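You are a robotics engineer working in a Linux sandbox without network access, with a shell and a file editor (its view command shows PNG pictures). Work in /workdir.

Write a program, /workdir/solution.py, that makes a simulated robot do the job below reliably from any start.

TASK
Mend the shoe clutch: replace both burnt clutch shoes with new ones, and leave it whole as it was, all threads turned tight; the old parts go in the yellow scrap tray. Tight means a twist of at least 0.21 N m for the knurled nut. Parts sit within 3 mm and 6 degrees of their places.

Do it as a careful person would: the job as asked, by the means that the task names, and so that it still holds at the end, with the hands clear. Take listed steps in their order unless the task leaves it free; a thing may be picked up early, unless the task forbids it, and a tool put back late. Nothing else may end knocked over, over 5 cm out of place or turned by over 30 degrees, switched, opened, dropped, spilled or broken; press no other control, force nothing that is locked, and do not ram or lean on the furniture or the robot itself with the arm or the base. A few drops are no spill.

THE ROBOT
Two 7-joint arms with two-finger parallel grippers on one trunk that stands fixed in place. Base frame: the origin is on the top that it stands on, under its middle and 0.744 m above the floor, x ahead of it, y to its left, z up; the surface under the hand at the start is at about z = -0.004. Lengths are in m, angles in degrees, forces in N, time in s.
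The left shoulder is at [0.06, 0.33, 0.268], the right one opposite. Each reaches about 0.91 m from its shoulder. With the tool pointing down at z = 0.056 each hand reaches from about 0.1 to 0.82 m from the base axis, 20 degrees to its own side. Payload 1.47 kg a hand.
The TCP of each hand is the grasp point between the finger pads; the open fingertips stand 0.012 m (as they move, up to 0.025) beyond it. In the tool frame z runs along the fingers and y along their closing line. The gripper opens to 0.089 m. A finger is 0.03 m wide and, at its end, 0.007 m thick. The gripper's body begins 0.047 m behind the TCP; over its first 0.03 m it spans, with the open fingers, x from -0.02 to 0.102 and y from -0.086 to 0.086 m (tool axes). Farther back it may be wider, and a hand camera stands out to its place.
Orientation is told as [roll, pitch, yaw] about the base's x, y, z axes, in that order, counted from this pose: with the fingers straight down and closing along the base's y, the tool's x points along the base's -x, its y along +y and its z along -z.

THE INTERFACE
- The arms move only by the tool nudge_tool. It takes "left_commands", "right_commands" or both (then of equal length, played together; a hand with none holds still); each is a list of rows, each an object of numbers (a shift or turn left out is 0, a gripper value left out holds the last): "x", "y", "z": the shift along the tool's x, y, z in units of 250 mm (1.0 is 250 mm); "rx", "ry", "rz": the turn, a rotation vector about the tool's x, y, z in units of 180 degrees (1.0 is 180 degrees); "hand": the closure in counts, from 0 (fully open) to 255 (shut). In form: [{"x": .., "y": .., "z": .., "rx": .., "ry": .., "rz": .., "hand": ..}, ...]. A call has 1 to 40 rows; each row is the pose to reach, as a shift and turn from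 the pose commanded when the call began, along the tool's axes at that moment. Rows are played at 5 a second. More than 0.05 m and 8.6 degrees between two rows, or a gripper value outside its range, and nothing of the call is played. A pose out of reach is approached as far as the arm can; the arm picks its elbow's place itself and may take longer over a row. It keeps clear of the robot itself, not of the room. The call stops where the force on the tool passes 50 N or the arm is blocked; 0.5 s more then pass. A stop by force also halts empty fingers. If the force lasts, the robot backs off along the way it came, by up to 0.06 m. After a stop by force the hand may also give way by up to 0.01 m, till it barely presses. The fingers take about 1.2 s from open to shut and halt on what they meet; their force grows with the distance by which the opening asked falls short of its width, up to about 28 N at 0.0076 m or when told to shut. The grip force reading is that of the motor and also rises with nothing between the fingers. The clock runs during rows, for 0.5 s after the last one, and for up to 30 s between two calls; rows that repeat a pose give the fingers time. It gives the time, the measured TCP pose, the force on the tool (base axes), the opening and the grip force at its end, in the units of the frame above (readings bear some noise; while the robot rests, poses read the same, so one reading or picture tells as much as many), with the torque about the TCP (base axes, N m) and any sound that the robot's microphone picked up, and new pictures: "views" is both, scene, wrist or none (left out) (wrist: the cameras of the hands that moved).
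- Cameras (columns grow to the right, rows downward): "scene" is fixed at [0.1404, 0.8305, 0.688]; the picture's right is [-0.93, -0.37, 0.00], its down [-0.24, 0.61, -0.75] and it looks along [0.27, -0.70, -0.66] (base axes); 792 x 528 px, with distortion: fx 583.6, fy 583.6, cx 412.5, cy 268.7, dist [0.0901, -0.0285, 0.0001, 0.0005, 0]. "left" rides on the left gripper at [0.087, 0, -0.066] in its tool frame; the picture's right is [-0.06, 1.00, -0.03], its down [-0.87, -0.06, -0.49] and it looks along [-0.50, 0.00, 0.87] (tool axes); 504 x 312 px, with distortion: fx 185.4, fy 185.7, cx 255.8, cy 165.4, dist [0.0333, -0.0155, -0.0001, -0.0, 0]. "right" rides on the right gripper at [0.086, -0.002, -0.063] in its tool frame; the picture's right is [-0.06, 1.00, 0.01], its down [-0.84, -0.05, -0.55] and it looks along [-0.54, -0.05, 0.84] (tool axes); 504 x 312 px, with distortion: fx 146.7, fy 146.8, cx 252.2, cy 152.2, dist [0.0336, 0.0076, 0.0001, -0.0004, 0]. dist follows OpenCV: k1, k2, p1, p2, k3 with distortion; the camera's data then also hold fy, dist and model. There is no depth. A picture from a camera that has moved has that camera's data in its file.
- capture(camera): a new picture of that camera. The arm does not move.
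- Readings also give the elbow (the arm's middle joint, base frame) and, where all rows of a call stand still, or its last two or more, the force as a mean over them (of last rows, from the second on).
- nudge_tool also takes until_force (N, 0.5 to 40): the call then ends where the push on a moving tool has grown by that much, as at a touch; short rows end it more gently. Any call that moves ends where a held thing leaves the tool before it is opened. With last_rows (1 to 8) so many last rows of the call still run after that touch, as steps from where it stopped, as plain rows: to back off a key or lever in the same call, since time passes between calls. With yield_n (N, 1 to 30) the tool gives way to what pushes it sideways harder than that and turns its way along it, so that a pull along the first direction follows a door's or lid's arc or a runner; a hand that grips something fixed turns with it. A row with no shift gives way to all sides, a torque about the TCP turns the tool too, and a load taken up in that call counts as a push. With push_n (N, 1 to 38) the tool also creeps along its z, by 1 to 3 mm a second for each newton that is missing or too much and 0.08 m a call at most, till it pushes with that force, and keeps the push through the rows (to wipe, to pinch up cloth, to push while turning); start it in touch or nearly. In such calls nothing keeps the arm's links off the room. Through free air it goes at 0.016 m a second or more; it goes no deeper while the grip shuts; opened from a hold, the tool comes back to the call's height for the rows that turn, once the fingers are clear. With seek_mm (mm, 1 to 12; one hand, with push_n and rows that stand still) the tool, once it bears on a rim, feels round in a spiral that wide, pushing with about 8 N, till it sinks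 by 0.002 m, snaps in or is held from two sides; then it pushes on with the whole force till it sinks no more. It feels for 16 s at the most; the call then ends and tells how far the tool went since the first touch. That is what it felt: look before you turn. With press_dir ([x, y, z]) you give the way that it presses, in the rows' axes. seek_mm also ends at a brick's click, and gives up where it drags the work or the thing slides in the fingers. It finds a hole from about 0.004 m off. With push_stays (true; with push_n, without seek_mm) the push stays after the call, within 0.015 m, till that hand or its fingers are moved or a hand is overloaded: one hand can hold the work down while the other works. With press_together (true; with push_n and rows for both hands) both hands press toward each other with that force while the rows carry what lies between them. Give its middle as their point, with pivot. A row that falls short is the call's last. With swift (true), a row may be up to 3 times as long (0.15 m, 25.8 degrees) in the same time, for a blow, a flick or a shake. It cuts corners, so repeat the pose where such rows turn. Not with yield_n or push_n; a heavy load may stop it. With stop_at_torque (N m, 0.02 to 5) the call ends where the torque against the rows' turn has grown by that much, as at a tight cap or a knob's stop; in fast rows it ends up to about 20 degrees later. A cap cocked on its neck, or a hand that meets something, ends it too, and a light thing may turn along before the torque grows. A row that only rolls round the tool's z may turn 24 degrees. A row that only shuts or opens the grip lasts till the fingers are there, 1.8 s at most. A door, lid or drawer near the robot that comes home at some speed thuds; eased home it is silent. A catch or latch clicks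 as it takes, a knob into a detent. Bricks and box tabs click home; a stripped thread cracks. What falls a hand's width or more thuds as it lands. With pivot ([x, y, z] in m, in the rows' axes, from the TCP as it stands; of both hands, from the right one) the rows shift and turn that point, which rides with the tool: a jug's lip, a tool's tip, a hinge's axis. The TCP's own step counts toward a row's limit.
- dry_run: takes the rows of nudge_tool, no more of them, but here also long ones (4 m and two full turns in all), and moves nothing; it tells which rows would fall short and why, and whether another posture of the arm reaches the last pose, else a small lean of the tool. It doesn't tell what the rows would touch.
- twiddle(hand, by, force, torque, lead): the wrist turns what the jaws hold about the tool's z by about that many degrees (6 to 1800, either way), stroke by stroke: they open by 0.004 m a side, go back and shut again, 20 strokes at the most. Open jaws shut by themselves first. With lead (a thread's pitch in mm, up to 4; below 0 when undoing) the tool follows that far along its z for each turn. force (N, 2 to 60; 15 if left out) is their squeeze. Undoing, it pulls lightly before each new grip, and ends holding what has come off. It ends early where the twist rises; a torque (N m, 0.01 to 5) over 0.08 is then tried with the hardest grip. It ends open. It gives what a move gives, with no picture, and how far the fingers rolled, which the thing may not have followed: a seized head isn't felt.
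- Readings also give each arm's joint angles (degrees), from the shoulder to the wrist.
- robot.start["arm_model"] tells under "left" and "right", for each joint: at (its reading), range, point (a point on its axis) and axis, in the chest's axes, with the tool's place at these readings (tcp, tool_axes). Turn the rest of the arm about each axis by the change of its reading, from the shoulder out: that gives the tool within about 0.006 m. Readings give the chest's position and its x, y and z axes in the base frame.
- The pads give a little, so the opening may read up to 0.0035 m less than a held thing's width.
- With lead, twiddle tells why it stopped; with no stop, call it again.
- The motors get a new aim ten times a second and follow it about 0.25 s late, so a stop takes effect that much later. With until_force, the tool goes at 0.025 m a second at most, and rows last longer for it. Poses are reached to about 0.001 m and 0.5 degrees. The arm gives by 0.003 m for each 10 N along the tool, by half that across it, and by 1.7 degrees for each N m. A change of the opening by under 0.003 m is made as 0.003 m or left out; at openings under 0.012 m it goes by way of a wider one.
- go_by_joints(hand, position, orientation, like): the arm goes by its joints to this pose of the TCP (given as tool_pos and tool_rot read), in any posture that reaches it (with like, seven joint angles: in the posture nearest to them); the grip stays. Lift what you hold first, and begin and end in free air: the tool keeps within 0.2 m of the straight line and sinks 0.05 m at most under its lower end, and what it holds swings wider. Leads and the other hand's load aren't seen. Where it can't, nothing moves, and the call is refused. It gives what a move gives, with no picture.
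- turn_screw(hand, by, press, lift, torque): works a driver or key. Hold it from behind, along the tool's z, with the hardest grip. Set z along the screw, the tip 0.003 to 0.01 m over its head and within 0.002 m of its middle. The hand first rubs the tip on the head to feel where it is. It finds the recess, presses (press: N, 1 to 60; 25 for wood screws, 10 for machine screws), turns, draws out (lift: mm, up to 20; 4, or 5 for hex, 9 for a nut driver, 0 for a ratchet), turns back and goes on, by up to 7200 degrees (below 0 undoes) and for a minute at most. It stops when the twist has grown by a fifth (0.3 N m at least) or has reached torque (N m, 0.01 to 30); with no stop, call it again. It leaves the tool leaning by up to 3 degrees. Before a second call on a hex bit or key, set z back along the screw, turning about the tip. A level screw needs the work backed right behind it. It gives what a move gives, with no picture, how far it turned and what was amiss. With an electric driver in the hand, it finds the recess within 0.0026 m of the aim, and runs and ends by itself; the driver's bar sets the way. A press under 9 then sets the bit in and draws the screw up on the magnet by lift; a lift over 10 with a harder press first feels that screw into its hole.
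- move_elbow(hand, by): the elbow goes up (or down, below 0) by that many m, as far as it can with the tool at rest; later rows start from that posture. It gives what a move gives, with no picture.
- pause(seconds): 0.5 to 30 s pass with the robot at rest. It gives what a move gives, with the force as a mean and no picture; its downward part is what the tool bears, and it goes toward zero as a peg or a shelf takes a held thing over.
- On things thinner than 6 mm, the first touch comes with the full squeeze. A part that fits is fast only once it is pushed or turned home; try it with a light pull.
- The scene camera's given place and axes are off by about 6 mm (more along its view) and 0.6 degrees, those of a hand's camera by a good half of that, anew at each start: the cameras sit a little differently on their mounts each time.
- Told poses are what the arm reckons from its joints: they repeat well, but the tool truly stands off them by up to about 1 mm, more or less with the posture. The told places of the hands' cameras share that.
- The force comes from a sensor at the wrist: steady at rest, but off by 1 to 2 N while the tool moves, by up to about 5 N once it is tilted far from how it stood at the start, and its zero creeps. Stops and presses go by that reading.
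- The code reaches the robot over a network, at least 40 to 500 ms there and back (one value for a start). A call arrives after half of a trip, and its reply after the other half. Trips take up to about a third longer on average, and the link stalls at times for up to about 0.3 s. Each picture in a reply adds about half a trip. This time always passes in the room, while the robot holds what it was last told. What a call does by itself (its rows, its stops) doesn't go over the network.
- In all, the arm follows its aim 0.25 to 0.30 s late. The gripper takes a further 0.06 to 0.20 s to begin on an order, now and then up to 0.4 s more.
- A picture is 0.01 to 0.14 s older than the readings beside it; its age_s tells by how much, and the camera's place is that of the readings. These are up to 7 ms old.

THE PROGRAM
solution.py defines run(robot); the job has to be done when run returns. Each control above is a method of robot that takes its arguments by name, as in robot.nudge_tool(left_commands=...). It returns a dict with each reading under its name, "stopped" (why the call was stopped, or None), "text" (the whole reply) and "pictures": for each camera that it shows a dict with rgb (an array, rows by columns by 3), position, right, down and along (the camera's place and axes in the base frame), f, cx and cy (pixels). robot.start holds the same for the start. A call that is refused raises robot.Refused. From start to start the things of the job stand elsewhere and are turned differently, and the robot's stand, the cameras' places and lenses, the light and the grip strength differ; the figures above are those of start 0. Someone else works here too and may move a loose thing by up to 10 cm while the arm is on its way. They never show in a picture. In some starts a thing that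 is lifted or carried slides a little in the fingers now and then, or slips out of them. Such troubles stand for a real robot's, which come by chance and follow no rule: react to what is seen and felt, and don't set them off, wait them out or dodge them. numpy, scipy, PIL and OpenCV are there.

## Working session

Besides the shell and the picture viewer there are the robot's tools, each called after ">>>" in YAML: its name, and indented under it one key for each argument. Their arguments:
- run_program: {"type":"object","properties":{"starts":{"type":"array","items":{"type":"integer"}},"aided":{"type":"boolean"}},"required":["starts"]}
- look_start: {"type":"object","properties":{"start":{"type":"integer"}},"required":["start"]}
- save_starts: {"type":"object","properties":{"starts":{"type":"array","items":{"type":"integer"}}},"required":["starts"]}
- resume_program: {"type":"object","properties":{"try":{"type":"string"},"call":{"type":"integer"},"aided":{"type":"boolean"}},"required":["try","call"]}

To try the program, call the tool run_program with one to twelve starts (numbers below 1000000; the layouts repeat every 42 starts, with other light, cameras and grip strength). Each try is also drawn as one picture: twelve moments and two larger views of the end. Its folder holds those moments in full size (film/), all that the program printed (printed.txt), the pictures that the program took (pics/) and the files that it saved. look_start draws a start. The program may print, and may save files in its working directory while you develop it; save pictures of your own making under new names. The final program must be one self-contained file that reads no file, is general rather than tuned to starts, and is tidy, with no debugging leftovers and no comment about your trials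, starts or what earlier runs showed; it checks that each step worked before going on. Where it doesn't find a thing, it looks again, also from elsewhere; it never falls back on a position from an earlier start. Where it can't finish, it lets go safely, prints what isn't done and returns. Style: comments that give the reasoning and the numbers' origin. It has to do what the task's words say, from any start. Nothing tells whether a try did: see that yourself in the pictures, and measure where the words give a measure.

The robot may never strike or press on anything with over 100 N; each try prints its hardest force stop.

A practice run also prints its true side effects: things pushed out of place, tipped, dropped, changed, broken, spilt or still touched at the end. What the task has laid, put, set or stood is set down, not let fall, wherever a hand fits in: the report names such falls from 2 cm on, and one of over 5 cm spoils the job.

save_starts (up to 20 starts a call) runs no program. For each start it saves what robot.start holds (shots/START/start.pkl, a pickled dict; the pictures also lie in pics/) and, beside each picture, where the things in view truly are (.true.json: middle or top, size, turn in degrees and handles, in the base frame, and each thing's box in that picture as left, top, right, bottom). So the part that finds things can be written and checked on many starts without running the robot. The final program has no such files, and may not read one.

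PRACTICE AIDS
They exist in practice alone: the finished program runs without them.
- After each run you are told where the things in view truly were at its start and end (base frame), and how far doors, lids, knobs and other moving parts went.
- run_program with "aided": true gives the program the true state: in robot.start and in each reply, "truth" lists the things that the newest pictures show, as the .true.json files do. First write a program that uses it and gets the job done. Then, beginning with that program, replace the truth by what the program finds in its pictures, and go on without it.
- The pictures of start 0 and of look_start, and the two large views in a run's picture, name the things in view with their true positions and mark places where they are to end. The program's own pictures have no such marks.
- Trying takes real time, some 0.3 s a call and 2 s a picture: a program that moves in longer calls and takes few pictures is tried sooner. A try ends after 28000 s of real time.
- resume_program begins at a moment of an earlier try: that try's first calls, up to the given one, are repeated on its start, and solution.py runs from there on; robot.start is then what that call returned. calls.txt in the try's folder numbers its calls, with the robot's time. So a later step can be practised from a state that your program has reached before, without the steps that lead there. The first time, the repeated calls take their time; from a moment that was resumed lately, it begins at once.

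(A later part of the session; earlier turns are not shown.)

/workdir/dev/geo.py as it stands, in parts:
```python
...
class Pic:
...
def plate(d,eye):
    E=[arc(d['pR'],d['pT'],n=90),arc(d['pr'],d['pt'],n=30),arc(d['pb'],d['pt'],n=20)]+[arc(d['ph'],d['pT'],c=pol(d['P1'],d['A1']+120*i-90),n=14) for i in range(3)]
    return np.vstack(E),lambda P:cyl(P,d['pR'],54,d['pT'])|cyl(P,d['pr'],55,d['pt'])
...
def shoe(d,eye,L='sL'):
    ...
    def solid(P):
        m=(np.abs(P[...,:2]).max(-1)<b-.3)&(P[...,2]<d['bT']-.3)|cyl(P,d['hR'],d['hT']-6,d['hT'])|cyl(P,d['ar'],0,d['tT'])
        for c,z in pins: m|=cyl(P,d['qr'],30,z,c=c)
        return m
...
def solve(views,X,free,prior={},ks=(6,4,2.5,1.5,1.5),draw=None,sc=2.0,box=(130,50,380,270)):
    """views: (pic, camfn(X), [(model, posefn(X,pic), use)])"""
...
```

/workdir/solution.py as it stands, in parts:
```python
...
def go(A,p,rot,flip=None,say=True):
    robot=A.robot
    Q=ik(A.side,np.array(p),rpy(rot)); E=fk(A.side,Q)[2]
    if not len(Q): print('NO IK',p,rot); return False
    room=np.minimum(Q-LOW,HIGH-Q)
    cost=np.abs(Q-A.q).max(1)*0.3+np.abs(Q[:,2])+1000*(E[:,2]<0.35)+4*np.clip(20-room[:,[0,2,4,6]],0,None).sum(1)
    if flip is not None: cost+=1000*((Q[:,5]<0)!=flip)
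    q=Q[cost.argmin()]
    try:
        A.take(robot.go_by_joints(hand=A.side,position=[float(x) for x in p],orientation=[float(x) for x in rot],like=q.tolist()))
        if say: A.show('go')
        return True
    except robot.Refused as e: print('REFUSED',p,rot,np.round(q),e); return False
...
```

View /workdir/dev/s1.png

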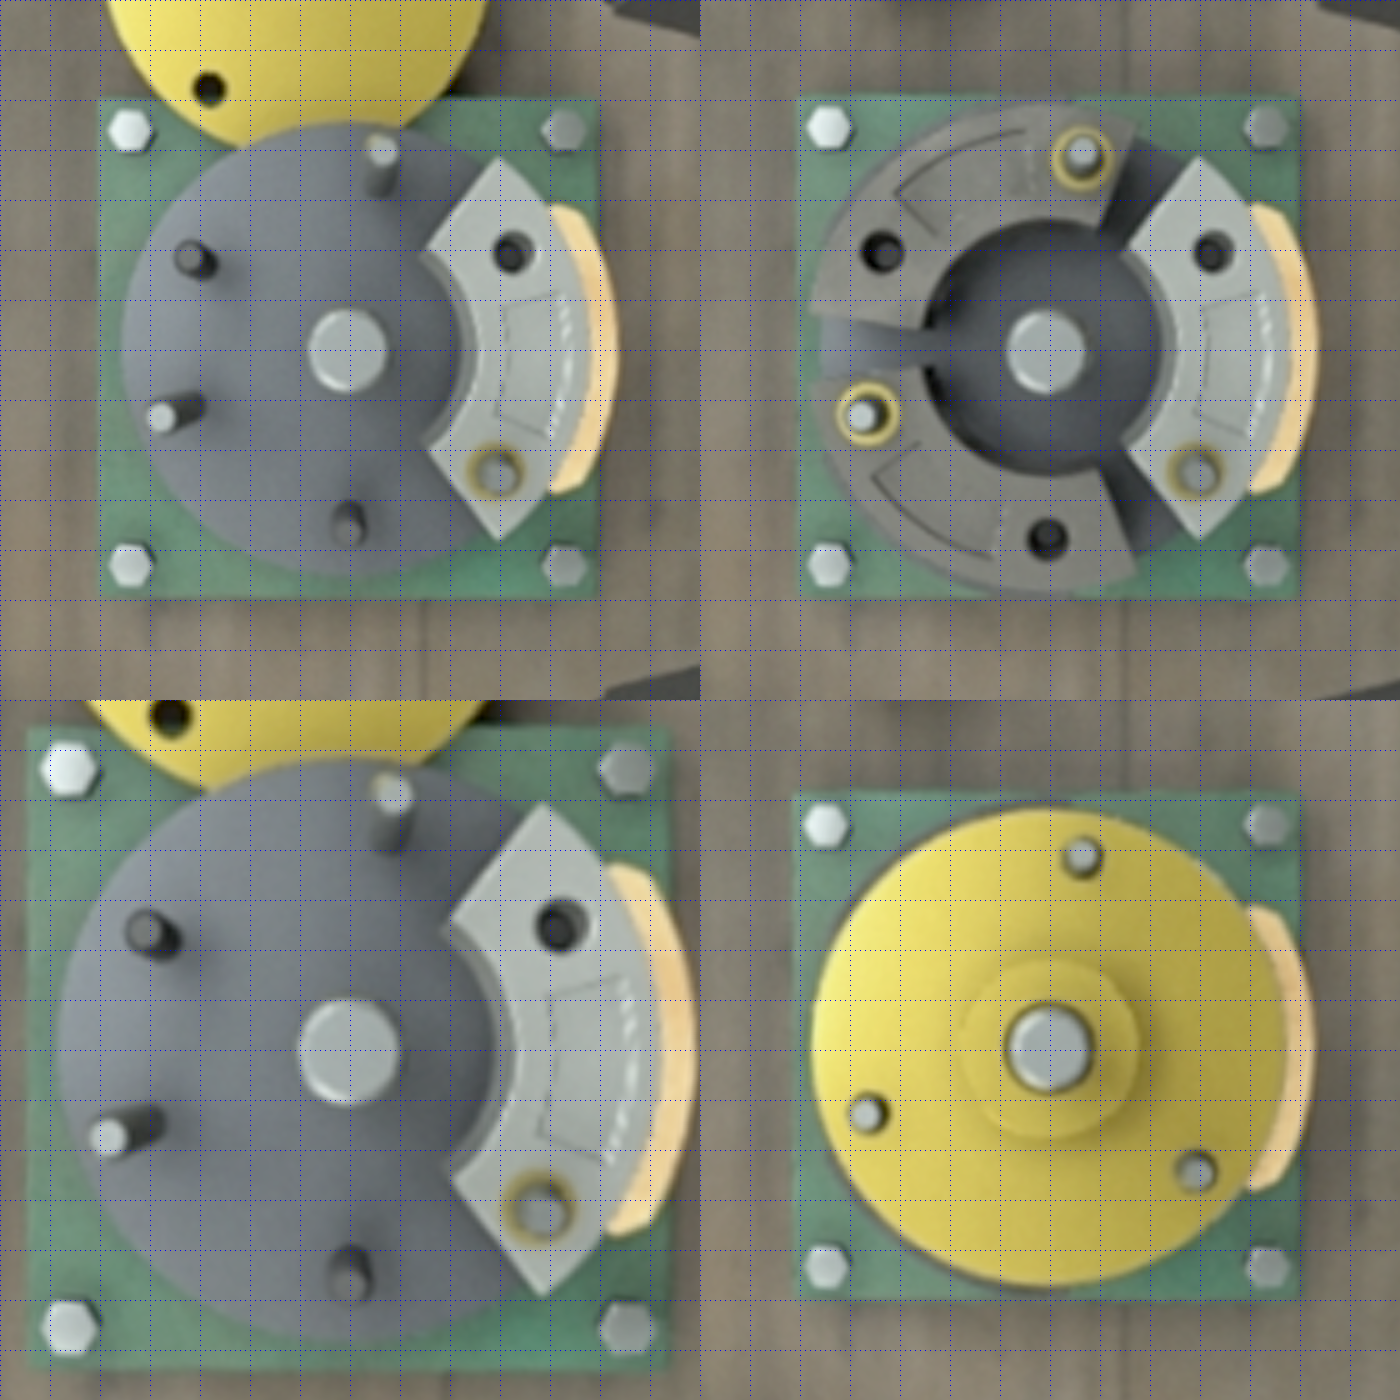

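```bash
cd /workdir; time python3 dev/geo2.py
```

```text
median |r| 0.224 9884 c0=1.52 c1=-0.76 c2=3.83 c3=-0.04 c4=0.26 c5=0.16 x=284.98 y=101.31 a=-89.51 dT=69.58 wr=11.07 wR=38.95 dr=15.67 dt=84.07 pR=47.62 pT=56.85 pr=16.93 pt=66.24 pb=8.48 ph=4.55 P1=38.48 A1=-40.02 P2=38.53 A2=30.07 nR=14.86 nT=96.63 nb=5.00 sr=25.96 sR=49.01 sA=52.17 hT=34.24 sT=53.72 sL=54.15 bL=51.06 lz=0.16 h1=4.34 hb=6.09 h2=4.27 bW=64.81 bT=11.08 hR=51.73 tr=6.26 tT=95.78 ar=7.49 z1=60.38 z2=47.78 qr=3.93 qt=2.53 oP=55.06 oR=5.73 oT=15.64 dB=37.08 dR=57.59
median |r| 0.157 816 fe=-1.55 fw=14.76 fg=0.06 ft=7.49
median |r| 0.278 1412 a=-89.48
real	0m14.181s
user	0m14.645s
sys	0m0.144s
```

View /workdir/dev/s1.png

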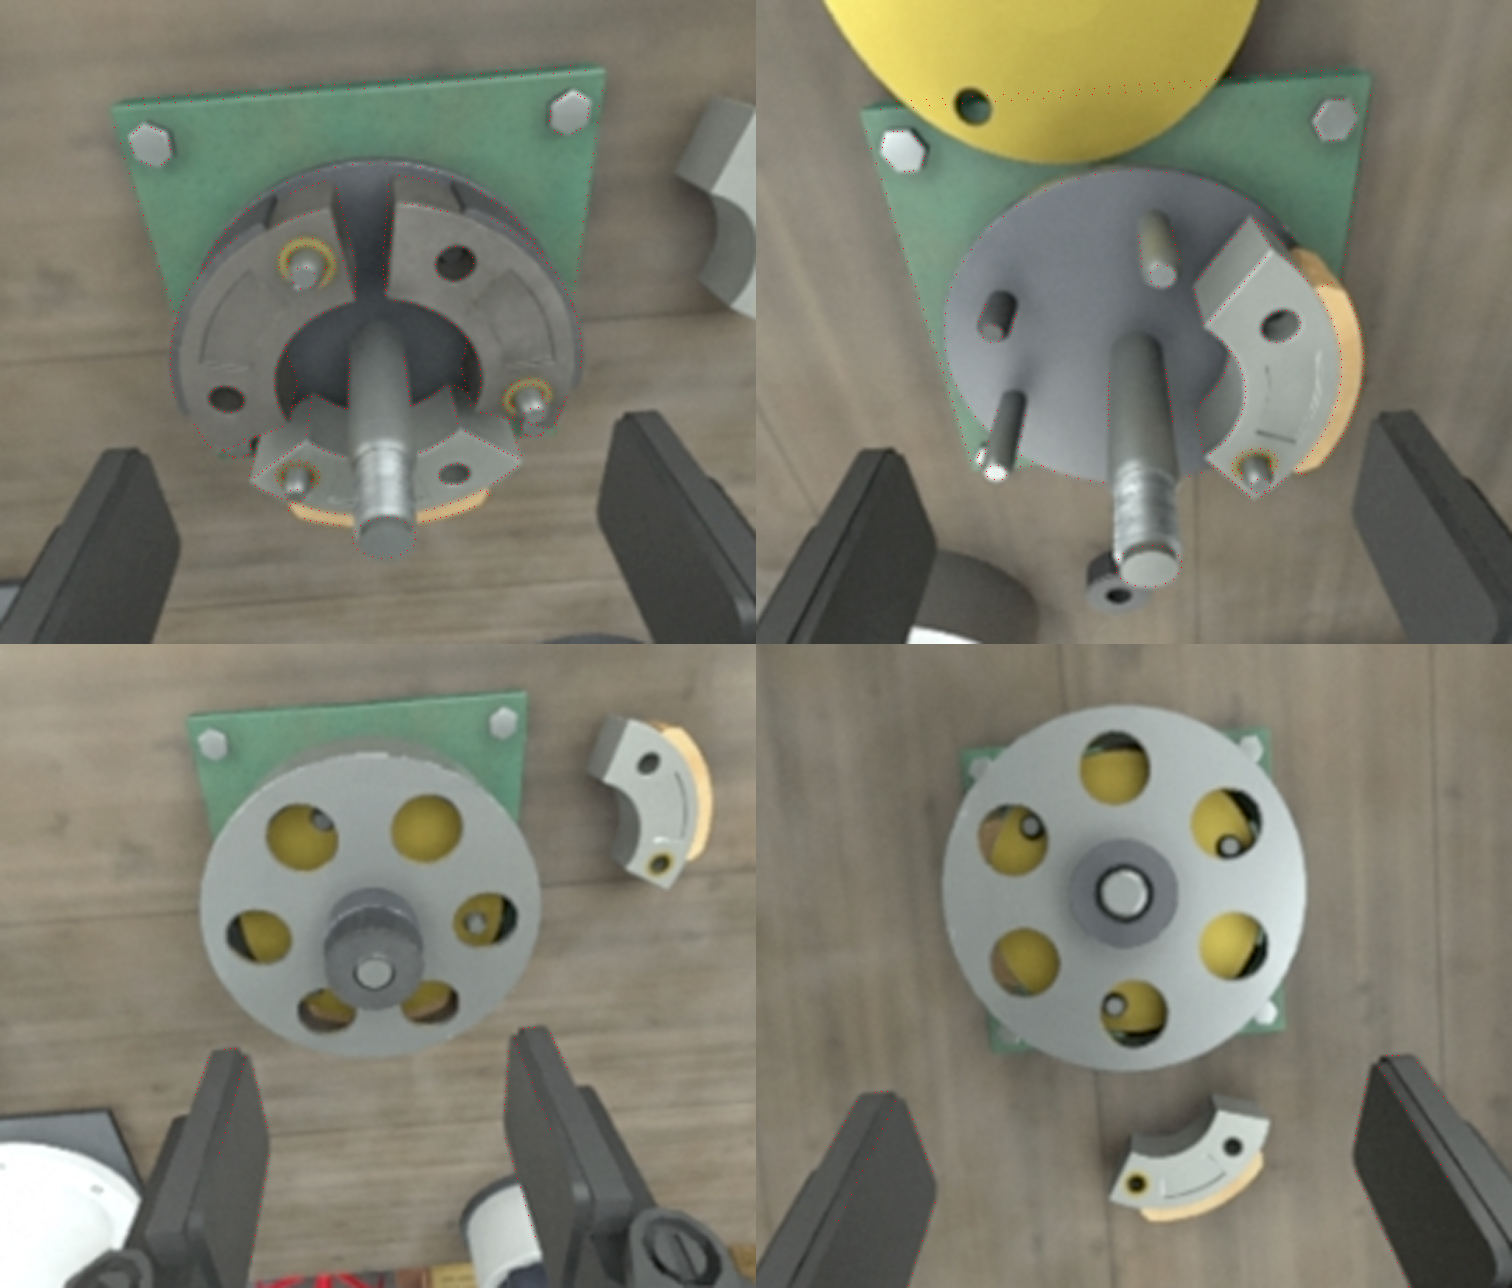

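```bash
cd /workdir && df -h . | tail -1 && cat > dev/src/00_head.py <<'E'
"""Mend the shoe clutch: swap its two burnt shoes for new ones and build it up again.

The clutch is a stack on an upright shaft, in the order of the leaflet: three shoes on
pins, a side plate, a drum and a knurled nut. The left hand takes the stack apart, lays
the burnt shoes in the scrap tray, fits the new ones and puts everything back.

Every thing is found by matching a model of its edges to the pictures. Every way of an
arm is checked against these models before it is taken, and the last stretch toward any
contact is felt. A part is looked for afresh before each grip, and measured in the fingers
before it is fitted, since things may be moved and may slide.

Lengths are in mm, angles in degrees, forces in N; poses are 4 x 4 matrices.
"""
import functools
import itertools

import cv2
import numpy as np
from numpy.linalg import inv, norm
from scipy.sparse.csgraph import dijkstra
from scipy.spatial.transform import Rotation


class Trouble(Exception):
    """A step that did not work, even after looking and trying again."""


# ----------------------------------------------------------------------------- geometry

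DOWN = np.diag([-1.0, 1.0, -1.0, 1.0])  # the tool's axes at roll = pitch = yaw = 0


def wrap(angle, period=360):
    return (angle + period / 2) % period - period / 2


def turn(axis, angle):
    """Rotation matrices about axis 0, 1 or 2, for one angle or an array of them."""
    angle = np.radians(angle)
    i, j = (axis + 1) % 3, (axis + 2) % 3
    matrix = np.zeros(np.shape(angle) + (3, 3))
    matrix[..., axis, axis] = 1
    matrix[..., i, i] = matrix[..., j, j] = np.cos(angle)
    matrix[..., j, i] = np.sin(angle)
    matrix[..., i, j] = -np.sin(angle)
    return matrix


def frame(x=0.0, y=0.0, z=0.0, yaw=0.0, pitch=0.0, roll=0.0):
    pose = np.eye(4)
    pose[:3, :3] = turn(2, yaw) @ turn(1, pitch) @ turn(0, roll)
    pose[:3, 3] = x, y, z
    return pose


def change(six):
    """The pose given by a shift and a rotation vector."""
    pose = frame(*six[:3])
    pose[:3, :3] = cv2.Rodrigues(np.radians(np.asarray(six[3:], float)))[0]
    return pose


def difference(a, b):
    """Shift and rotation vector that lead from pose a to pose b, in a's axes."""
    step = inv(a) @ b
    return np.r_[step[:3, 3], Rotation.from_matrix(step[:3, :3]).as_rotvec(degrees=True)]


def apply(pose, points):
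    """Carry points (n x 3) along with a pose, or with each of a stack of poses."""
    return points @ np.swapaxes(pose[..., :3, :3], -1, -2) + pose[..., None, :3, 3]


def raised(pose, height):
    return frame(z=height) @ pose


def heading(pose):
    return np.degrees(np.arctan2(pose[1, 0], pose[0, 0]))


def tilt(pose):
    return np.degrees(np.arccos(np.clip(pose[2, 2], -1, 1)))


def apart(a, b):
    """Level distance between two poses."""
    return norm(a[:2, 3] - b[:2, 3])


def polar(radius, angle, z=0.0):
    return np.array([radius * np.cos(np.radians(angle)), radius * np.sin(np.radians(angle)), z])


def unit(vectors):
    return vectors / np.maximum(norm(vectors, axis=-1, keepdims=True), 1e-9)


E
cat > dev/src/10_shapes.py <<'E'
# ------------------------------------------------------------------------------- shapes

class Solid:
    """A prism between two heights, over a rectangle (half sides) grown by a radius.

    It may be bored out, cut down to a sector (half angle) and set at a pose of its own.
    """

    def __init__(self, low, high, radius=0, half=(0, 0), bore=0, sector=0, at=np.eye(4)):
        self.low, self.high, self.radius, self.half = low, high, radius, half
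        self.bore, self.sector, self.at, self.inward = bore, sector, at, inv(at)

    def _distance(self, points):
        x, y, z = points[..., 0], np.abs(points[..., 1]), points[..., 2]
        dx, dy = np.abs(x) - self.half[0], y - self.half[1]
        core = np.hypot(np.maximum(dx, 0), np.maximum(dy, 0)) + np.minimum(np.maximum(dx, dy), 0)
        side = core - self.radius
        if self.bore:
            side = np.maximum(side, self.bore - core)
        if self.sector:
            cos, sin, _ = polar(1, self.sector)
            side = np.maximum(side, y * cos - x * sin)
        up = np.maximum(self.low - z, z - self.high)
        inside = np.minimum(np.maximum(side, up), 0)
        return np.hypot(np.maximum(side, 0), np.maximum(up, 0)) + inside

    def distance(self, points):
        """Distance of points from the surface, below 0 inside."""
        return self._distance(apply(self.inward, points))

    def hides(self, points, eye):
        """Which points lie behind this solid: their rays are sampled inside its bounding box."""
        points = apply(self.inward, points)
        rays = apply(self.inward, eye[None]) - points
        wide, deep = self.half[0] + self.radius, self.half[1] + self.radius
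        box = np.array([[[-wide, -deep, self.low]], [[wide, deep, self.high]]])
        cuts = (box - points) / np.where(rays == 0, 1e-9, rays)
        enter, leave = cuts.min(0).max(1).clip(0, 1), cuts.max(0).min(1).clip(0, 1)
        hit = leave > enter + 1e-4
        if hit.any():
            steps = np.linspace(enter[hit], leave[hit], 14)[1:-1, :, None]
            hit[hit] = (self._distance(points[hit] + steps * rays[hit]) < -0.3).any(0)
        return hit

    def flanks(self, eye):
        """The two lines along which a round solid turns out of sight."""
        x, y, _ = apply(self.inward, eye[None])[0]
        toward = np.degrees(np.arctan2(y, x))
        aside = np.degrees(np.arccos(self.radius / max(np.hypot(x, y), self.radius)))
        ends = [[polar(self.radius, angle, z) for z in (self.low, self.high)]
                for angle in (toward - aside, toward + aside)]
        return np.vstack([line(*apply(self.at, np.array(pair))) for pair in ends])


def line(a, b, step=2.0):
    """A straight edge as rows of a point and a direction, short of its blurred corners."""
    a, b = np.asarray(a, float), np.asarray(b, float)
    along = unit(b - a)
    points = np.linspace(a + 1.5 * along, b - 1.5 * along, max(2, int(norm(b - a) / step)))
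    return np.hstack([points, np.tile(along, (len(points), 1))])


def arc(radius, z, start=0, end=360, centre=(0, 0, 0), step=2.0):
    """A level round edge as rows of a point and a direction."""
    count = max(2, int(np.radians(abs(end - start)) * radius / step))
    angles = start + (end - start) * (np.arange(count) + 0.5) / count
    return np.array([np.r_[polar(radius, a, z) + centre, polar(1, a + 90)] for a in angles])


def outline(corners, step=2.0):
    return np.vstack([line(corners[i - 1], corners[i], step) for i in range(len(corners))])


def rectangle(x, y, z):
    return np.array([[x, y, z], [-x, y, z], [-x, -y, z], [x, -y, z]], float)


def rounded_rectangle(x, y, radius, z):
    centres, edges = rectangle(x, y, 0), []
    for i, centre in enumerate(centres):
        out = polar(radius, 90 * i, z)
        edges += [arc(radius, z, 90 * i, 90 * i + 90, centre, 4),
                  line(centres[i - 1] + out, centre + out, 4)]
    return np.vstack(edges)


class Shape:
    """What a thing fills (solids and round rods) and the edges that a picture shows of it."""

    def __init__(self, solids=(), rods=(), edges=()):
        self.solids, self.rods = [*solids, *rods], rods
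        self.edges = np.vstack([np.empty((0, 6)), *edges])

    def distance(self, pose, points):
        local = apply(inv(pose), points)
        return np.min([solid.distance(local) for solid in self.solids], axis=0)

    def hides(self, pose, points, eye):
        local = apply(inv(pose), np.vstack([points, eye]))
        return np.any([solid.hides(local[:-1], local[-1]) for solid in self.solids], axis=0)


# The sizes below are those of the parts, as measured with the jaws and the hand camera.
# Each shape has its origin under its middle, at the height of its foot.
PIN_CIRCLE = 38.5                  # radius on which all six pins stand
PIVOT_PIN, STOP_PIN = -40, 30      # angles of a shoe's tall and short pin from its middle
SHOE_MIDDLE = 35                   # from the shaft to the middle of a seated shoe
SLOTS = (0, 120, 240)              # angles of the three shoes on the hub
HUB_TOP, PIVOT_TOP, SHAFT_TOP = 34, 60.5, 96
PLATE_SEAT, DRUM_SEAT, NUT_SEAT = 54, 35.7, 83.3
PITCH = 1.25                       # rise of the nut in one turn
TRAY_FLOOR, TRAY_RIM = 4, 28


def shoe_shape(lining):
    """A ring sector with two pin holes and a lining that reaches out to the given radius."""
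    inner, outer, end, lined, top = 26, 49, 52, 35, 20
    axis = np.array([-SHOE_MIDDLE, 0, 0])

    def point(radius, angle, z):
        return polar(radius, angle, z) + axis

    edges = [arc(radius, top, centre=point(PIN_CIRCLE, angle, 0), step=1.7)
             for radius, angle in ((4.3, PIVOT_PIN), (4.3, STOP_PIN))]
    for z in (0, top):
        edges += [arc(inner, z, 3 - end, end - 3, axis), arc(lining, z, -30, 30, axis)]
        for side in (1, -1):
            edges += [line(point(inner, side * end, z), point(outer, side * end, z)),
                      arc(outer, z, side * (lined + 3), side * (end - 2), axis)]
    edges += [line(point(radius, angle, 0), point(radius, angle, top))
              for radius in (inner, outer) for angle in (end, -end)]
    if lining > outer + 3:  # only a thick lining stands apart from the shoe's own rim
        edges.append(arc(outer, top, -lined, lined, axis))
    return Shape([Solid(0, top, outer, bore=inner, sector=end, at=frame(*axis)),
                  Solid(0, top, lining, bore=outer - 3, sector=lined, at=frame(*axis))],
                 edges=edges)


def hub_shape():
    """The disc with the shaft, and a tall and a short pin for each shoe."""
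    rods = [Solid(HUB_TOP, 70, 7.5), Solid(70, SHAFT_TOP, 6.25)]
    edges = [arc(51.8, HUB_TOP, step=4), arc(5.8, SHAFT_TOP)]
    for slot, (angle, top) in itertools.product(SLOTS, ((PIVOT_PIN, PIVOT_TOP), (STOP_PIN, 48))):
        centre = polar(PIN_CIRCLE, slot + angle)
        rods.append(Solid(HUB_TOP, top, 3.7, at=frame(*centre)))
        edges.append(arc(2.5, top, centre=centre))
    return Shape([Solid(HUB_TOP - 6, HUB_TOP, 52), Solid(11, HUB_TOP, 25)], rods, edges)


def base_shape():
    """The square green plate with its four hexagon bolts."""
    bolts = [outline([corner + polar(5.75, 30 + 60 * i) for i in range(6)])
             for corner in rectangle(55, 55, 15.7)]
    return Shape([Solid(0, 11.2, half=(65, 65))],
                 edges=[outline(rectangle(64.9, 64.9, z), 4) for z in (0, 11.2)] + bolts)


def leaflet_shape():
    """A board that leans back from the front edge of its flat foot."""
    board = frame(y=-94, roll=-25)
    corners = apply(board, np.array([[210, -2, 2], [-210, -2, 2], [-210, -2, 291], [210, -2, 291]]))
    return Shape([Solid(0, 291, half=(210, 2), at=board), Solid(0, 3, half=(210, 95))],
                 edges=[outline(corners, 8), outline(rectangle(210, 95, 3), 8)])


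NEW_SHOE, BURNT_SHOE = shoe_shape(54), shoe_shape(51)
HUB, BASE, LEAFLET = hub_shape(), base_shape(), leaflet_shape()
PLATE = Shape([Solid(0, 3, 47.5)], [Solid(3, 12.5, 17)],
              [arc(47.5, 2.9, step=3), arc(16.9, 12.3, step=3), arc(8.5, 12.3)]
              + [arc(4.5, 2.9, centre=polar(PIN_CIRCLE, slot + PIVOT_PIN), step=1.2)
                 for slot in SLOTS])
DRUM = Shape([], [Solid(0, 33.9, 57.9), Solid(33.9, 47.6, 16)],
             [arc(57.7, 33.9, step=4), arc(57.9, 0.5, step=6), arc(15.8, 47.6, step=3)]
             + [arc(11.05, 33.9, centre=polar(39, 60 * i), step=3) for i in range(6)])
NUT = Shape([], [Solid(0, 13, 15)], [arc(14.8, 13), arc(14.8, 0), arc(6.4, 13, step=1.5)])
TRAY = Shape([Solid(0, TRAY_FLOOR, 12, (63, 48)), Solid(0, TRAY_RIM, 12, (63, 48), bore=7)],
             edges=[rounded_rectangle(63, 48, 12, z) for z in (1, TRAY_RIM)])

OPEN = 88.9  # the jaws' full opening


def fingertips(gap):
    """How far the tips stand beyond the TCP: 12 mm when open, and they swing on 55 mm links."""
    return 12 + np.sqrt(55 ** 2 - (gap / 2 - 9) ** 2) - np.sqrt(55 ** 2 - (OPEN / 2 - 9) ** 2)


@functools.lru_cache(maxsize=None)
def hand_shape(gap):
    """The hand in its tool frame; its edges are those of the pads that face the camera."""
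    tip, wide = fingertips(gap) - 1.5, 14.8  # the tips are rounded, so they look a little short
    solids, edges = [Solid(-200, -75, 25, (15, 30))], []
    for side in (1, -1):
        face, back = side * gap / 2, side * (gap / 2 + 7.5)
        for low, high, half in ((42, 0, (wide, 3.75)), (50, 10, (12, 8)), (100, 42, (20, 22))):
            solids.append(Solid(tip - low, tip - high, half=half, at=frame(y=face + side * half[1])))
        edges += [line((x, y, tip - length), (x, y, tip))
                  for x, y, length in ((wide, face, 28), (-wide, face, 28), (wide, back, 16))]
        edges += [line((wide - 3, face, tip), (3 - wide, face, tip)),
                  line((wide, face + side, tip), (wide, back - side, tip), 1)]
    return Shape(solids, edges=edges)


class Thing:
    """A shape at the pose where it was last seen or left."""

    def __init__(self, name, shape, pose):
        self.name, self.shape, self.pose = name, shape, pose


E
cat > dev/src/20_vision.py <<'E'
# ------------------------------------------------------------------------------- vision

def told_camera(picture):
    """The camera's pose as its picture tells it: x to the right, y down, z along the view."""
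    pose = frame(*np.asarray(picture["position"]) * 1000)
    axes = np.array([picture["right"], picture["down"], picture["along"]]).T
    pose[:3, :3] = Rotation.from_matrix(axes).as_matrix()
    return pose


def sample(image, pixels, how=cv2.INTER_LINEAR):
    """The image's values at a two-dimensional array of pixel places; 0 outside."""
    return cv2.remap(image, pixels.astype(np.float32), None, how)


def edge_field(image, floor):
    """Each pixel's edge as (cos, sin) of twice its normal's angle, 0 where the image is flat.

    Twice the angle makes light-to-dark and dark-to-light alike, and all steps well over the
    floor count alike, so a match depends on neither the light nor the background.
    """
    dx, dy = cv2.Scharr(image, -1, 1, 0) / 32, cv2.Scharr(image, -1, 0, 1) / 32
    xx, yy, xy = (dx * dx).sum(2), (dy * dy).sum(2), (dx * dy).sum(2)
    return np.dstack([xx - yy, 2 * xy]) / (xx + yy + np.float32(floor ** 2))[..., None]


def doubled(normals):
    x, y = normals[..., 0], normals[..., 1]
    return np.stack([x * x - y * y, 2 * x * y], -1)


class Shot:
    """A picture with its camera, and the parts of the robot that stood in its view."""

    def __init__(self, picture, robot_parts, arm=None):
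        self.data, self.told, self.robot_parts = picture, told_camera(picture), robot_parts
        self.arm, self.hand = arm, arm and arm.hand()
        self.image = cv2.GaussianBlur(np.asarray(picture["rgb"], np.float32), (0, 0), 0.6)
        # Most of a picture is flat, so its lower slopes tell its grain.
        slopes = norm(cv2.Scharr(self.image, -1, 1, 0) / 32, axis=2)
        self.grain = max(0.8, float(np.percentile(slopes[self.image.max(2) < 250], 40)))

    @property
    def camera(self):
        return self.told @ self.arm.camera_error if self.arm else self.told

    @functools.cached_property
    def field(self):
        return edge_field(self.image, 2.5 * self.grain)

    def project(self, points):
        """Pixel places of points; those far out of view land far outside the picture."""
        x, y, z = np.moveaxis(apply(inv(self.camera), points), -1, 0)
        z = np.maximum(z, np.hypot(x, y) / 2.4 + 1e-6)  # the lens model holds no farther out
        x, y = x / z, y / z
        k1, k2, p1, p2, k3 = self.data.get("dist", np.zeros(5))
        r = x * x + y * y
        limit = np.minimum(r, 1.6 * (self.image.shape[1] / 2 / self.data["f"]) ** 2)
        gain = 1 + limit * (k1 + limit * (k2 + limit * k3))
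        u = x * gain + 2 * p1 * x * y + p2 * (r + 2 * x * x)
        v = y * gain + 2 * p2 * x * y + p1 * (r + 2 * y * y)
        fx, fy = self.data["f"], self.data.get("fy", self.data["f"])
        return np.stack([fx * u + self.data["cx"], fy * v + self.data["cy"]], -1)

    def sees(self, points, things):
        """Which points are in the picture and hidden by neither the things nor the robot."""
        pixels = self.project(points)
        seen = ((pixels > 3) & (pixels < np.array(self.image.shape[1::-1]) - 4)).all(1)
        for thing in [*things, *self.robot_parts]:
            if seen.any():
                seen[seen] = ~thing.shape.hides(thing.pose, points[seen], self.camera[:3, 3])
        return seen

    def edges(self, shape, pose, others):
        """The edges of a shape that show, and their share of those that face the camera."""
        eye = (inv(pose) @ self.camera)[:3, 3]
        edges = np.vstack([shape.edges] + [rod.flanks(eye) for rod in shape.rods])
        end_on = np.abs((unit(eye - edges[:, :3]) * edges[:, 3:]).sum(1)) > 0.93
        edges = edges[~end_on & ~shape.hides(np.eye(4), edges[:, :3], eye)]
        seen = self.sees(apply(pose, edges[:, :3]), others)
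        return edges[seen], seen.sum() / max(len(seen), 1)

    def trace(self, edges, pose):
        """Pixel places and normals of edges, at one pose or at a stack of poses."""
        pixels = self.project(apply(pose, edges[:, :3]))
        along = unit(self.project(apply(pose, edges[:, :3] + 0.1 * edges[:, 3:])) - pixels)
        return pixels, np.stack([along[..., 1], -along[..., 0]], -1)

    def agreement(self, edges, poses, blur=0.0):
        """How well edges lie on the picture's at each pose: near 0 by chance, at most 1."""
        if len(edges) < 8:
            return np.zeros(len(poses))
        field = cv2.GaussianBlur(self.field, (0, 0), blur) if blur else self.field
        pixels, normals = self.trace(edges, np.asarray(poses))
        return (sample(field, pixels) * doubled(normals)).sum(2).mean(1)

    def match(self, edges, pose, width):
        """For each edge point the picture's edge nearby: its place, its normal and a weight."""
        pixels, normals = self.trace(edges, pose)
        offsets = np.arange(-width - 1, width + 1.01, 0.25)
        across = pixels[:, None] + offsets[:, None] * normals[:, None]
        along = (normals[:, ::-1] * [-1, 1])[:, None]
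        profile = sum(sample(self.image, across + a * along, cv2.INTER_CUBIC)
                      for a in (-0.8, 0, 0.8)) / 3
        slope, offsets = norm(profile[:, 4:] - profile[:, :-4], axis=2), offsets[3:-3]
        before, here, after = slope[:, :-2], slope[:, 1:-1], slope[:, 2:]
        peaks = np.where((here >= before) & (here > after), here, 0)
        best = (np.sqrt(peaks) * np.exp(-0.5 * (offsets / width) ** 2)).argmax(1)
        at = np.arange(len(best)), best
        bend = np.minimum(before[at] - 2 * here[at] + after[at], -1e-6)
        offset = offsets[best] + np.clip(0.125 * (before[at] - after[at]) / bend, -0.2, 0.2)
        weight = np.sqrt(np.clip((peaks[at] / self.grain - 1.8) / 8, 0, 1))
        return pixels + offset[:, None] * normals, normals, weight

    def colour(self, points, things=()):
        """The middle colour of those points that show, as logarithms, or None."""
        points = points[self.sees(points, things)]
        if len(points) < 3:
            return None
        return np.log(np.median(sample(self.image, self.project(points)[None])[0], axis=0) + 4)


def fit(views, spread, widths):
    """Find the unknowns that lay the shapes' edges on the pictures' edges.

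    Each view is (shot, shape, place, others): place gives the shape's pose from the unknowns,
    and others may hide it. spread tells how far each unknown may lie from 0. The search for
    edges narrows through the widths (pixels), and stray edges count less and less.
    """
    spread = np.asarray(spread, float)
    unknowns = np.zeros(len(spread))
    for width in widths:
        matches = []
        for shot, shape, place, others in views:
            edges, _ = shot.edges(shape, place(unknowns), others)
            if len(edges):
                matches.append((shot, place, edges[:, :3],
                                *shot.match(edges, place(unknowns), width)))
        if not matches:
            break

        def misses(values):
            return np.concatenate([
                weight * ((shot.project(apply(place(values), points)) - found) * normals).sum(1)
                for shot, place, points, found, normals, weight in matches])

        miss = misses(unknowns)
        slopes = np.stack([(misses(unknowns + 0.01 * one) - miss) / 0.01
                           for one in np.eye(len(spread))], 1)
        step = np.zeros(len(spread))
        for scale in width * np.array([1, 0.6, 0.4, 0.3, 0.25, 0.25]):
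            trust = 1 / (1 + ((miss + slopes @ step) / scale) ** 2)
            step = np.linalg.solve(slopes.T @ (slopes * trust[:, None]) + np.diag(spread ** -2),
                                   -slopes.T @ (trust * miss) - unknowns / spread ** 2)
        unknowns = unknowns + step
    return unknowns


# How far a first guess may be off: shifts and turns in the shape's own axes.
LYING = (6, 6, 0.3, 0.02, 0.02, 8)
FREE = (4, 4, 3, 4, 4, 8)


def refine(shots, shape, pose, others, spread=LYING, widths=(4, 2.5, 1.5)):
    """The pose near a first guess at which a shape fits the pictures best."""
    def place(six):
        return pose @ change(six)

    return place(fit([(shot, shape, place, others) for shot in shots], spread, widths))


def evidence(shot, shape, pose, others):
    """How surely a picture shows a shape at a pose; less so where most of it is hidden."""
    edges, share = shot.edges(shape, pose, others)
    return shot.agreement(edges, [pose])[0] * min(1.0, share / 0.6)


def search(shots, shape, levels, area, foot, yaws, cell, count):
    """The likeliest poses of a shape that lies at height foot in an area (two corners).

    Each picture is redrawn as a map at the heights (levels) of the shape's main level edges.
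    There those edges have their true form wherever the shape lies, so one correlation for
    each yaw tries all places.
    """
    xs, ys = (np.arange(low, high, cell) for low, high in zip(*area))
    grid = np.stack([*np.meshgrid(xs, ys), np.zeros((len(ys), len(xs)))], -1)
    layers = []
    for level in levels:
        field = 0
        for shot in shots:
            pixels = shot.project(grid + [0, 0, foot + level])
            inside = sample(np.ones(shot.image.shape[:2], np.float32), pixels)
            scale = norm(np.gradient(pixels, axis=0), axis=2)[inside > 0]  # pixels to a cell
            if scale.size:
                scale = float(np.median(scale))
                image = sample(cv2.GaussianBlur(shot.image, (0, 0), 0.4 * scale), pixels)
                inside = cv2.erode(inside, np.ones((5, 5)))[..., None]
                field = field + edge_field(image, 3 * shot.grain * scale) * inside
        if np.ndim(field):
            on_level = (np.abs(shape.edges[:, 2] - level) < 1.6) & (np.abs(shape.edges[:, 5]) < 0.1)
            layers.append((cv2.GaussianBlur(field, (0, 0), 0.8), shape.edges[on_level]))
    if not layers:
        return []
    reach = int(norm(shape.edges[:, :2], axis=1).max() / cell) + 2
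    best, best_yaw = np.full(grid.shape[:2], -np.inf, np.float32), np.zeros(grid.shape[:2])
    for yaw in yaws:
        score = 0
        for field, edges in layers:
            cells = np.round(edges[:, :3] @ turn(2, yaw).T / cell).astype(int) + reach
            pattern = np.zeros((2 * reach + 1, 2 * reach + 1, 2), np.float32)
            np.add.at(pattern, (cells[:, 1], cells[:, 0]),
                      doubled(edges[:, 3:] @ turn(2, yaw + 90).T))
            score = score + sum(
                cv2.filter2D(field[..., i], -1, pattern[..., i], borderType=cv2.BORDER_CONSTANT)
                for i in (0, 1))
        best_yaw[score > best] = yaw
        best = np.maximum(best, score)
    rows, columns = np.nonzero(best >= cv2.dilate(best, np.ones((7, 7))))
    order = np.argsort(-best[rows, columns])[:count]
    return [frame(xs[c], ys[r], foot, best_yaw[r, c]) for r, c in zip(rows[order], columns[order])]


E
cat > dev/src/30_arm.py <<'E'
# --------------------------------------------------------------------------------- arms

# The arm's build, read off robot.start["arm_model"]: the joints turn about z, y, z, y, z, y, z
# in turn, and these vectors lead from the shoulder to the elbow, the wrist and the TCP.
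UPPER_ARM, FOREARM, HAND = np.array([[52.5, 0, 293], [-77.5, 0, 342.5], [-76, 0, 246.8]])
FOLDED_WRIST = -80  # bent back farther than this, joint 6 brings the hand against the forearm
COLUMN = 74         # how far the robot's own guard keeps the hand from a shoulder's upright axis
MARGIN = 12         # free room wanted round everything on the way between two places
GIVE = np.array([0.15, 0.15, 0.3])  # mm that the arm yields to a newton, in the tool's axes

# The camera mast between the arms: foot, neck, bracket and the pole that leans back.
MAST = Shape([Solid(-15, 55, 52), Solid(55, 125, 38),
              Solid(100, 135, 28, (50, 0), at=frame(x=-38)),
              Solid(0, 800, 20, at=frame(x=-22, z=120, pitch=-12))])


def links(side_signs, joints):
    """The axes of the upper arm, the forearm and the tool, for one or many postures."""
    q = np.moveaxis(np.asarray(joints) * side_signs, -1, 0)
    upper = turn(2, q[0]) @ turn(1, q[1]) @ turn(2, q[2])
    fore = upper @ turn(1, q[3])
    wrist = fore @ turn(2, q[4]) @ turn(1, q[5])
    return upper, fore, wrist, wrist @ turn(2, q[6] + 180)


@functools.lru_cache(maxsize=None)
def hand_balls(gap):
    """Balls (x, y, z, radius) that cover the hand: the first ten the fingers, then the rest."""
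    tip, half = fingertips(gap), gap / 2
    finger = [(x, half + 3.5, tip - 4.5, 4.5) for x in (-11, 0, 11)]
    finger += [(x, half + 7, tip - 20, 8) for x in (-8, 8)]
    knuckle = [(0, half + 9, tip - 40, 15), (0, half + 24, tip - 62, 18),
               (0, half / 2 + 28, -70, 20), (0, 14, -108, 42)]
    mirrored = [(x, side * y, z, r) for x, y, z, r in finger + knuckle for side in (1, -1)]
    camera = [(88, 0, -70, 25), (60, 0, -105, 22)]
    return np.array(mirrored + camera + [(0, 0, z, 48) for z in (-150, -190, -230, -270)])


class Arm:
    """One arm: its readings, its kinematics and its calls to the robot."""

    def __init__(self, robot, side):
        self.robot, self.side = robot, side
        model = robot.start["arm_model"][side]
        self.shoulder = (np.array(robot.start["chest position"]) + model["point"][0]) * 1000
        self.signs = np.where(np.arange(7) % 2, 1, np.sign(model["axis"][0][2]))
        self.low, self.high = np.array(model["range"], float).T
        self.low[5] = FOLDED_WRIST
        self.camera_error = np.eye(4)  # from the camera's told pose to its true one
        self.held = self.in_hand = None  # the thing in the jaws, and its pose in the tool frame
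        self.read(robot.start)

    def read(self, reply):
        def value(name):
            return np.array(reply[f"{self.side}_{name}"], float)

        self.tool = frame(*value("tool_pos") * 1000, *value("tool_rot")[::-1]) @ DOWN
        self.joints, self.gap = value("joint angles"), round(float(value("finger_gap")) * 1000, 1)
        self.force, self.torque = value("wrist_force"), value("torque")
        self.stopped = reply.get("stopped")
        if self.held:
            self.held.pose = self.tool @ self.in_hand
        return reply

    # Kinematics

    def postures(self, pose, last_joint):
        """Joint angles for a tool pose: four for each angle of the last joint, NaN if none.

        With that joint fixed the wrist's place is known. Its distance from the shoulder gives
        the elbow's angle, its direction joints 5 and 6, and what is left the shoulder's three.
        """
        last = last_joint * self.signs[6]
        wrist = pose[:3, :3] @ turn(2, -last - 180)
        reach = (pose[:3, 3] - self.shoulder) @ wrist - HAND  # shoulder to wrist, wrist's axes
        upper, fore = norm(UPPER_ARM), norm(FOREARM)
        found = []
        with np.errstate(invalid="ignore"):
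            bend = np.arccos(((reach ** 2).sum(1) - upper ** 2 - fore ** 2) / (2 * upper * fore))
            q4 = np.degrees(bend + np.arcsin(UPPER_ARM[0] / upper) - np.arcsin(FOREARM[0] / fore))
            same = turn(1, -q4) @ UPPER_ARM + FOREARM  # the same reach in the forearm's axes
            swing = np.arccos(same[:, 2] / np.hypot(reach[:, 0], reach[:, 2]))
            for flip, over in itertools.product((1, -1), repeat=2):
                q6 = np.degrees(flip * swing - np.arctan2(reach[:, 0], reach[:, 2]))
                x, y, _ = np.einsum("nij,nj->in", turn(1, q6), reach)
                q5 = np.degrees(np.arctan2(0, same[:, 0]) - np.arctan2(y, x))
                rest = wrist @ turn(1, -q6) @ turn(2, -q5) @ turn(1, -q4)
                shoulder = np.degrees([np.arctan2(over * rest[:, 1, 2], over * rest[:, 0, 2]),
                                       over * np.arccos(rest[:, 2, 2]),
                                       np.arctan2(over * rest[:, 2, 1], -over * rest[:, 2, 0])])
                found.append(np.stack([*shoulder, q4, wrap(q5), wrap(q6), last], 1))
        return np.concatenate(found) * self.signs

    def strain(self, joints):
        """How awkward postures are: elbow swung aside or joints near their ends (inf beyond)."""
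        room = np.nan_to_num(np.minimum(joints - self.low, self.high - joints))
        tight = np.clip(np.array([20, 15, 20, 12, 22, 15, 20]) - room, 0, None).sum(-1)
        return np.where(room.min(-1) > 4, 0.7 * np.abs(joints[..., 2]) + 4 * tight, np.inf)

    def skeleton(self, joints):
        """The tool's poses, and balls (x, y, z, radius) over upper arm (3) and forearm (5)."""
        upper, fore, wrist, axes = links(self.signs, joints)
        elbow = self.shoulder + upper @ UPPER_ARM
        tool = np.zeros(axes.shape[:-2] + (4, 4))
        tool[..., :3, :3], tool[..., 3, 3] = axes, 1
        tool[..., :3, 3] = elbow + fore @ FOREARM + wrist @ HAND
        centres = [self.shoulder + upper @ [0, 0, z] for z in (100, 200)] + [elbow]
        centres += [elbow + fore @ [FOREARM[0], 0, z] for z in np.linspace(70, FOREARM[2], 5)]
        centres = np.stack(centres, -2)
        radii = np.broadcast_to([66, 66, 72, 60, 56, 56, 56, 54], centres.shape[:-1])
        return tool, np.concatenate([centres, radii[..., None]], -1)

    def column(self, radius):
        """The arm's upright foot on its square plate."""
        x, y, z = self.shoulder
        solids = [Solid(-15, z + 55, radius), Solid(-15, 3, half=(88, 66), at=frame(x=-15))]
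        return Thing("column", Shape(solids), frame(x, y))

    def hand(self):
        return Thing("hand", hand_shape(self.gap), self.tool)

    def limbs(self, with_hand):
        """The arm as it stands, for the other arm to avoid or for pictures to leave out."""
        balls = list(self.skeleton(self.joints)[1])
        if with_hand:
            hand = hand_balls(self.gap)[10:]
            balls += list(np.c_[apply(self.tool, hand[:, :3]), hand[:, 3] + 15])
        solids = [Solid(-r, r, r, at=frame(x, y, z)) for x, y, z, r in balls]
        return Thing("arm", Shape(solids), np.eye(4))

    # Calls

    def play(self, rows, **options):
        """Play rows, each a shift and turn from the present pose and an opening or None."""
        commands = []
        for six, gap in rows:
            scaled = np.asarray(six, float) / [250, 250, 250, 180, 180, 180]
            commands.append(dict(zip(("x", "y", "z", "rx", "ry", "rz"), scaled.tolist())))
            if gap is not None:
                commands[-1]["hand"] = int(np.clip(round(255 * (1 - gap / OPEN)), 0, 255))
        return self.read(self.robot.nudge_tool(**{f"{self.side}_commands": commands}, **options))

    def jaws(self, gap):
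        self.play([(np.zeros(6), gap)])

    def glide(self, target, gap=None):
        """Go straight to a pose through free air, easing in and out so as to end at rest."""
        six = difference(self.tool, target)
        count = int(np.clip(np.ceil(max(norm(six[:3]) / 20, norm(six[3:]) / 5)), 1, 39))
        shares = (1 - np.cos(np.linspace(0, np.pi, count + 1)[1:])) / 2
        self.play([(share * six, gap) for share in [*shares, 1]])

    def feel(self, target, force, step=5.0):
        """Go straight toward a pose; tells whether a push of that force ended it early."""
        six = difference(self.tool, target)
        count = int(np.clip(np.ceil(max(norm(six[:3]) / step, norm(six[3:]) / 5)), 1, 40))
        self.play([(six * (i + 1) / count, None) for i in range(count)], until_force=force)
        return bool(self.stopped)

    def swing(self, joints):
        """Go to a posture by the joints; tells whether the arm got there."""
        tool = self.skeleton(joints)[0]
        angles = Rotation.from_matrix((tool @ DOWN)[:3, :3]).as_euler("xyz", degrees=True)
        try:
            self.read(self.robot.go_by_joints(hand=self.side, position=(tool[:3, 3] / 1000).tolist(),
                                              orientation=angles.tolist(), like=joints.tolist()))
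        except self.robot.Refused:
            return False
        return not self.stopped

    def rest(self):
        """Stand still for a moment; the force then reads as a steady mean."""
        self.read(self.robot.pause(seconds=0.5))


class Room:
    """The free space for one arm, with its jaws at some opening and maybe a load in them.

    The fingers and the load may touch the things named as near; all else keeps off everything.
    """

    def __init__(self, arm, other_arm, things, table, gap, load=None, near=()):
        self.arm, self.table, self.near = arm, table, near
        self.things = [*things, other_arm.column(COLUMN), other_arm.limbs(True)]
        self.column, self.mast = arm.column(COLUMN), Thing("mast", MAST, np.eye(4))
        self.balls = hand_balls(round(gap))
        self.touching = np.arange(len(self.balls)) < 10
        if load:
            shape, in_hand = load
            points = apply(in_hand, shape.edges[::len(shape.edges) // 40 + 1, :3])
            self.balls = np.vstack([self.balls, np.c_[points, np.ones(len(points))]])
            self.touching = np.r_[self.touching, np.ones(len(points), bool)]

    @staticmethod
    def _gaps(thing, centres, radii):
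        return thing.shape.distance(thing.pose, centres) - radii

    def around_hand(self, tools):
        """Room round the hand at each pose: to the things, and to the robot's own body."""
        centres, radii = apply(tools, self.balls[:, :3]), self.balls[:, 3]
        over = centres[..., 2] - radii - self.table
        room = (over[:, ~self.touching] if self.near else over).min(1)
        for thing in self.things:
            which = ~self.touching if thing in self.near else slice(None)
            room = np.minimum(room, self._gaps(thing, centres[:, which], radii[which]).min(1))
        own = np.minimum(*(self._gaps(part, centres, radii) for part in (self.column, self.mast)))
        return room, own.min(1)

    def around_arm(self, joints):
        """The same for the links behind the hand, in each posture."""
        tools, balls = self.arm.skeleton(joints)
        centres, radii = balls[..., :3], balls[..., 3]
        room = (centres[..., 2] - radii).min(1) - self.table - 120  # well over all small things
        for thing in self.things:
            room = np.minimum(room, self._gaps(thing, centres, radii).min(1))
        hand = apply(tools, self.balls[10:, :3])
        fold = norm(hand[:, :, None] - centres[:, None, :3], axis=-1) - self.balls[10:, 3:]
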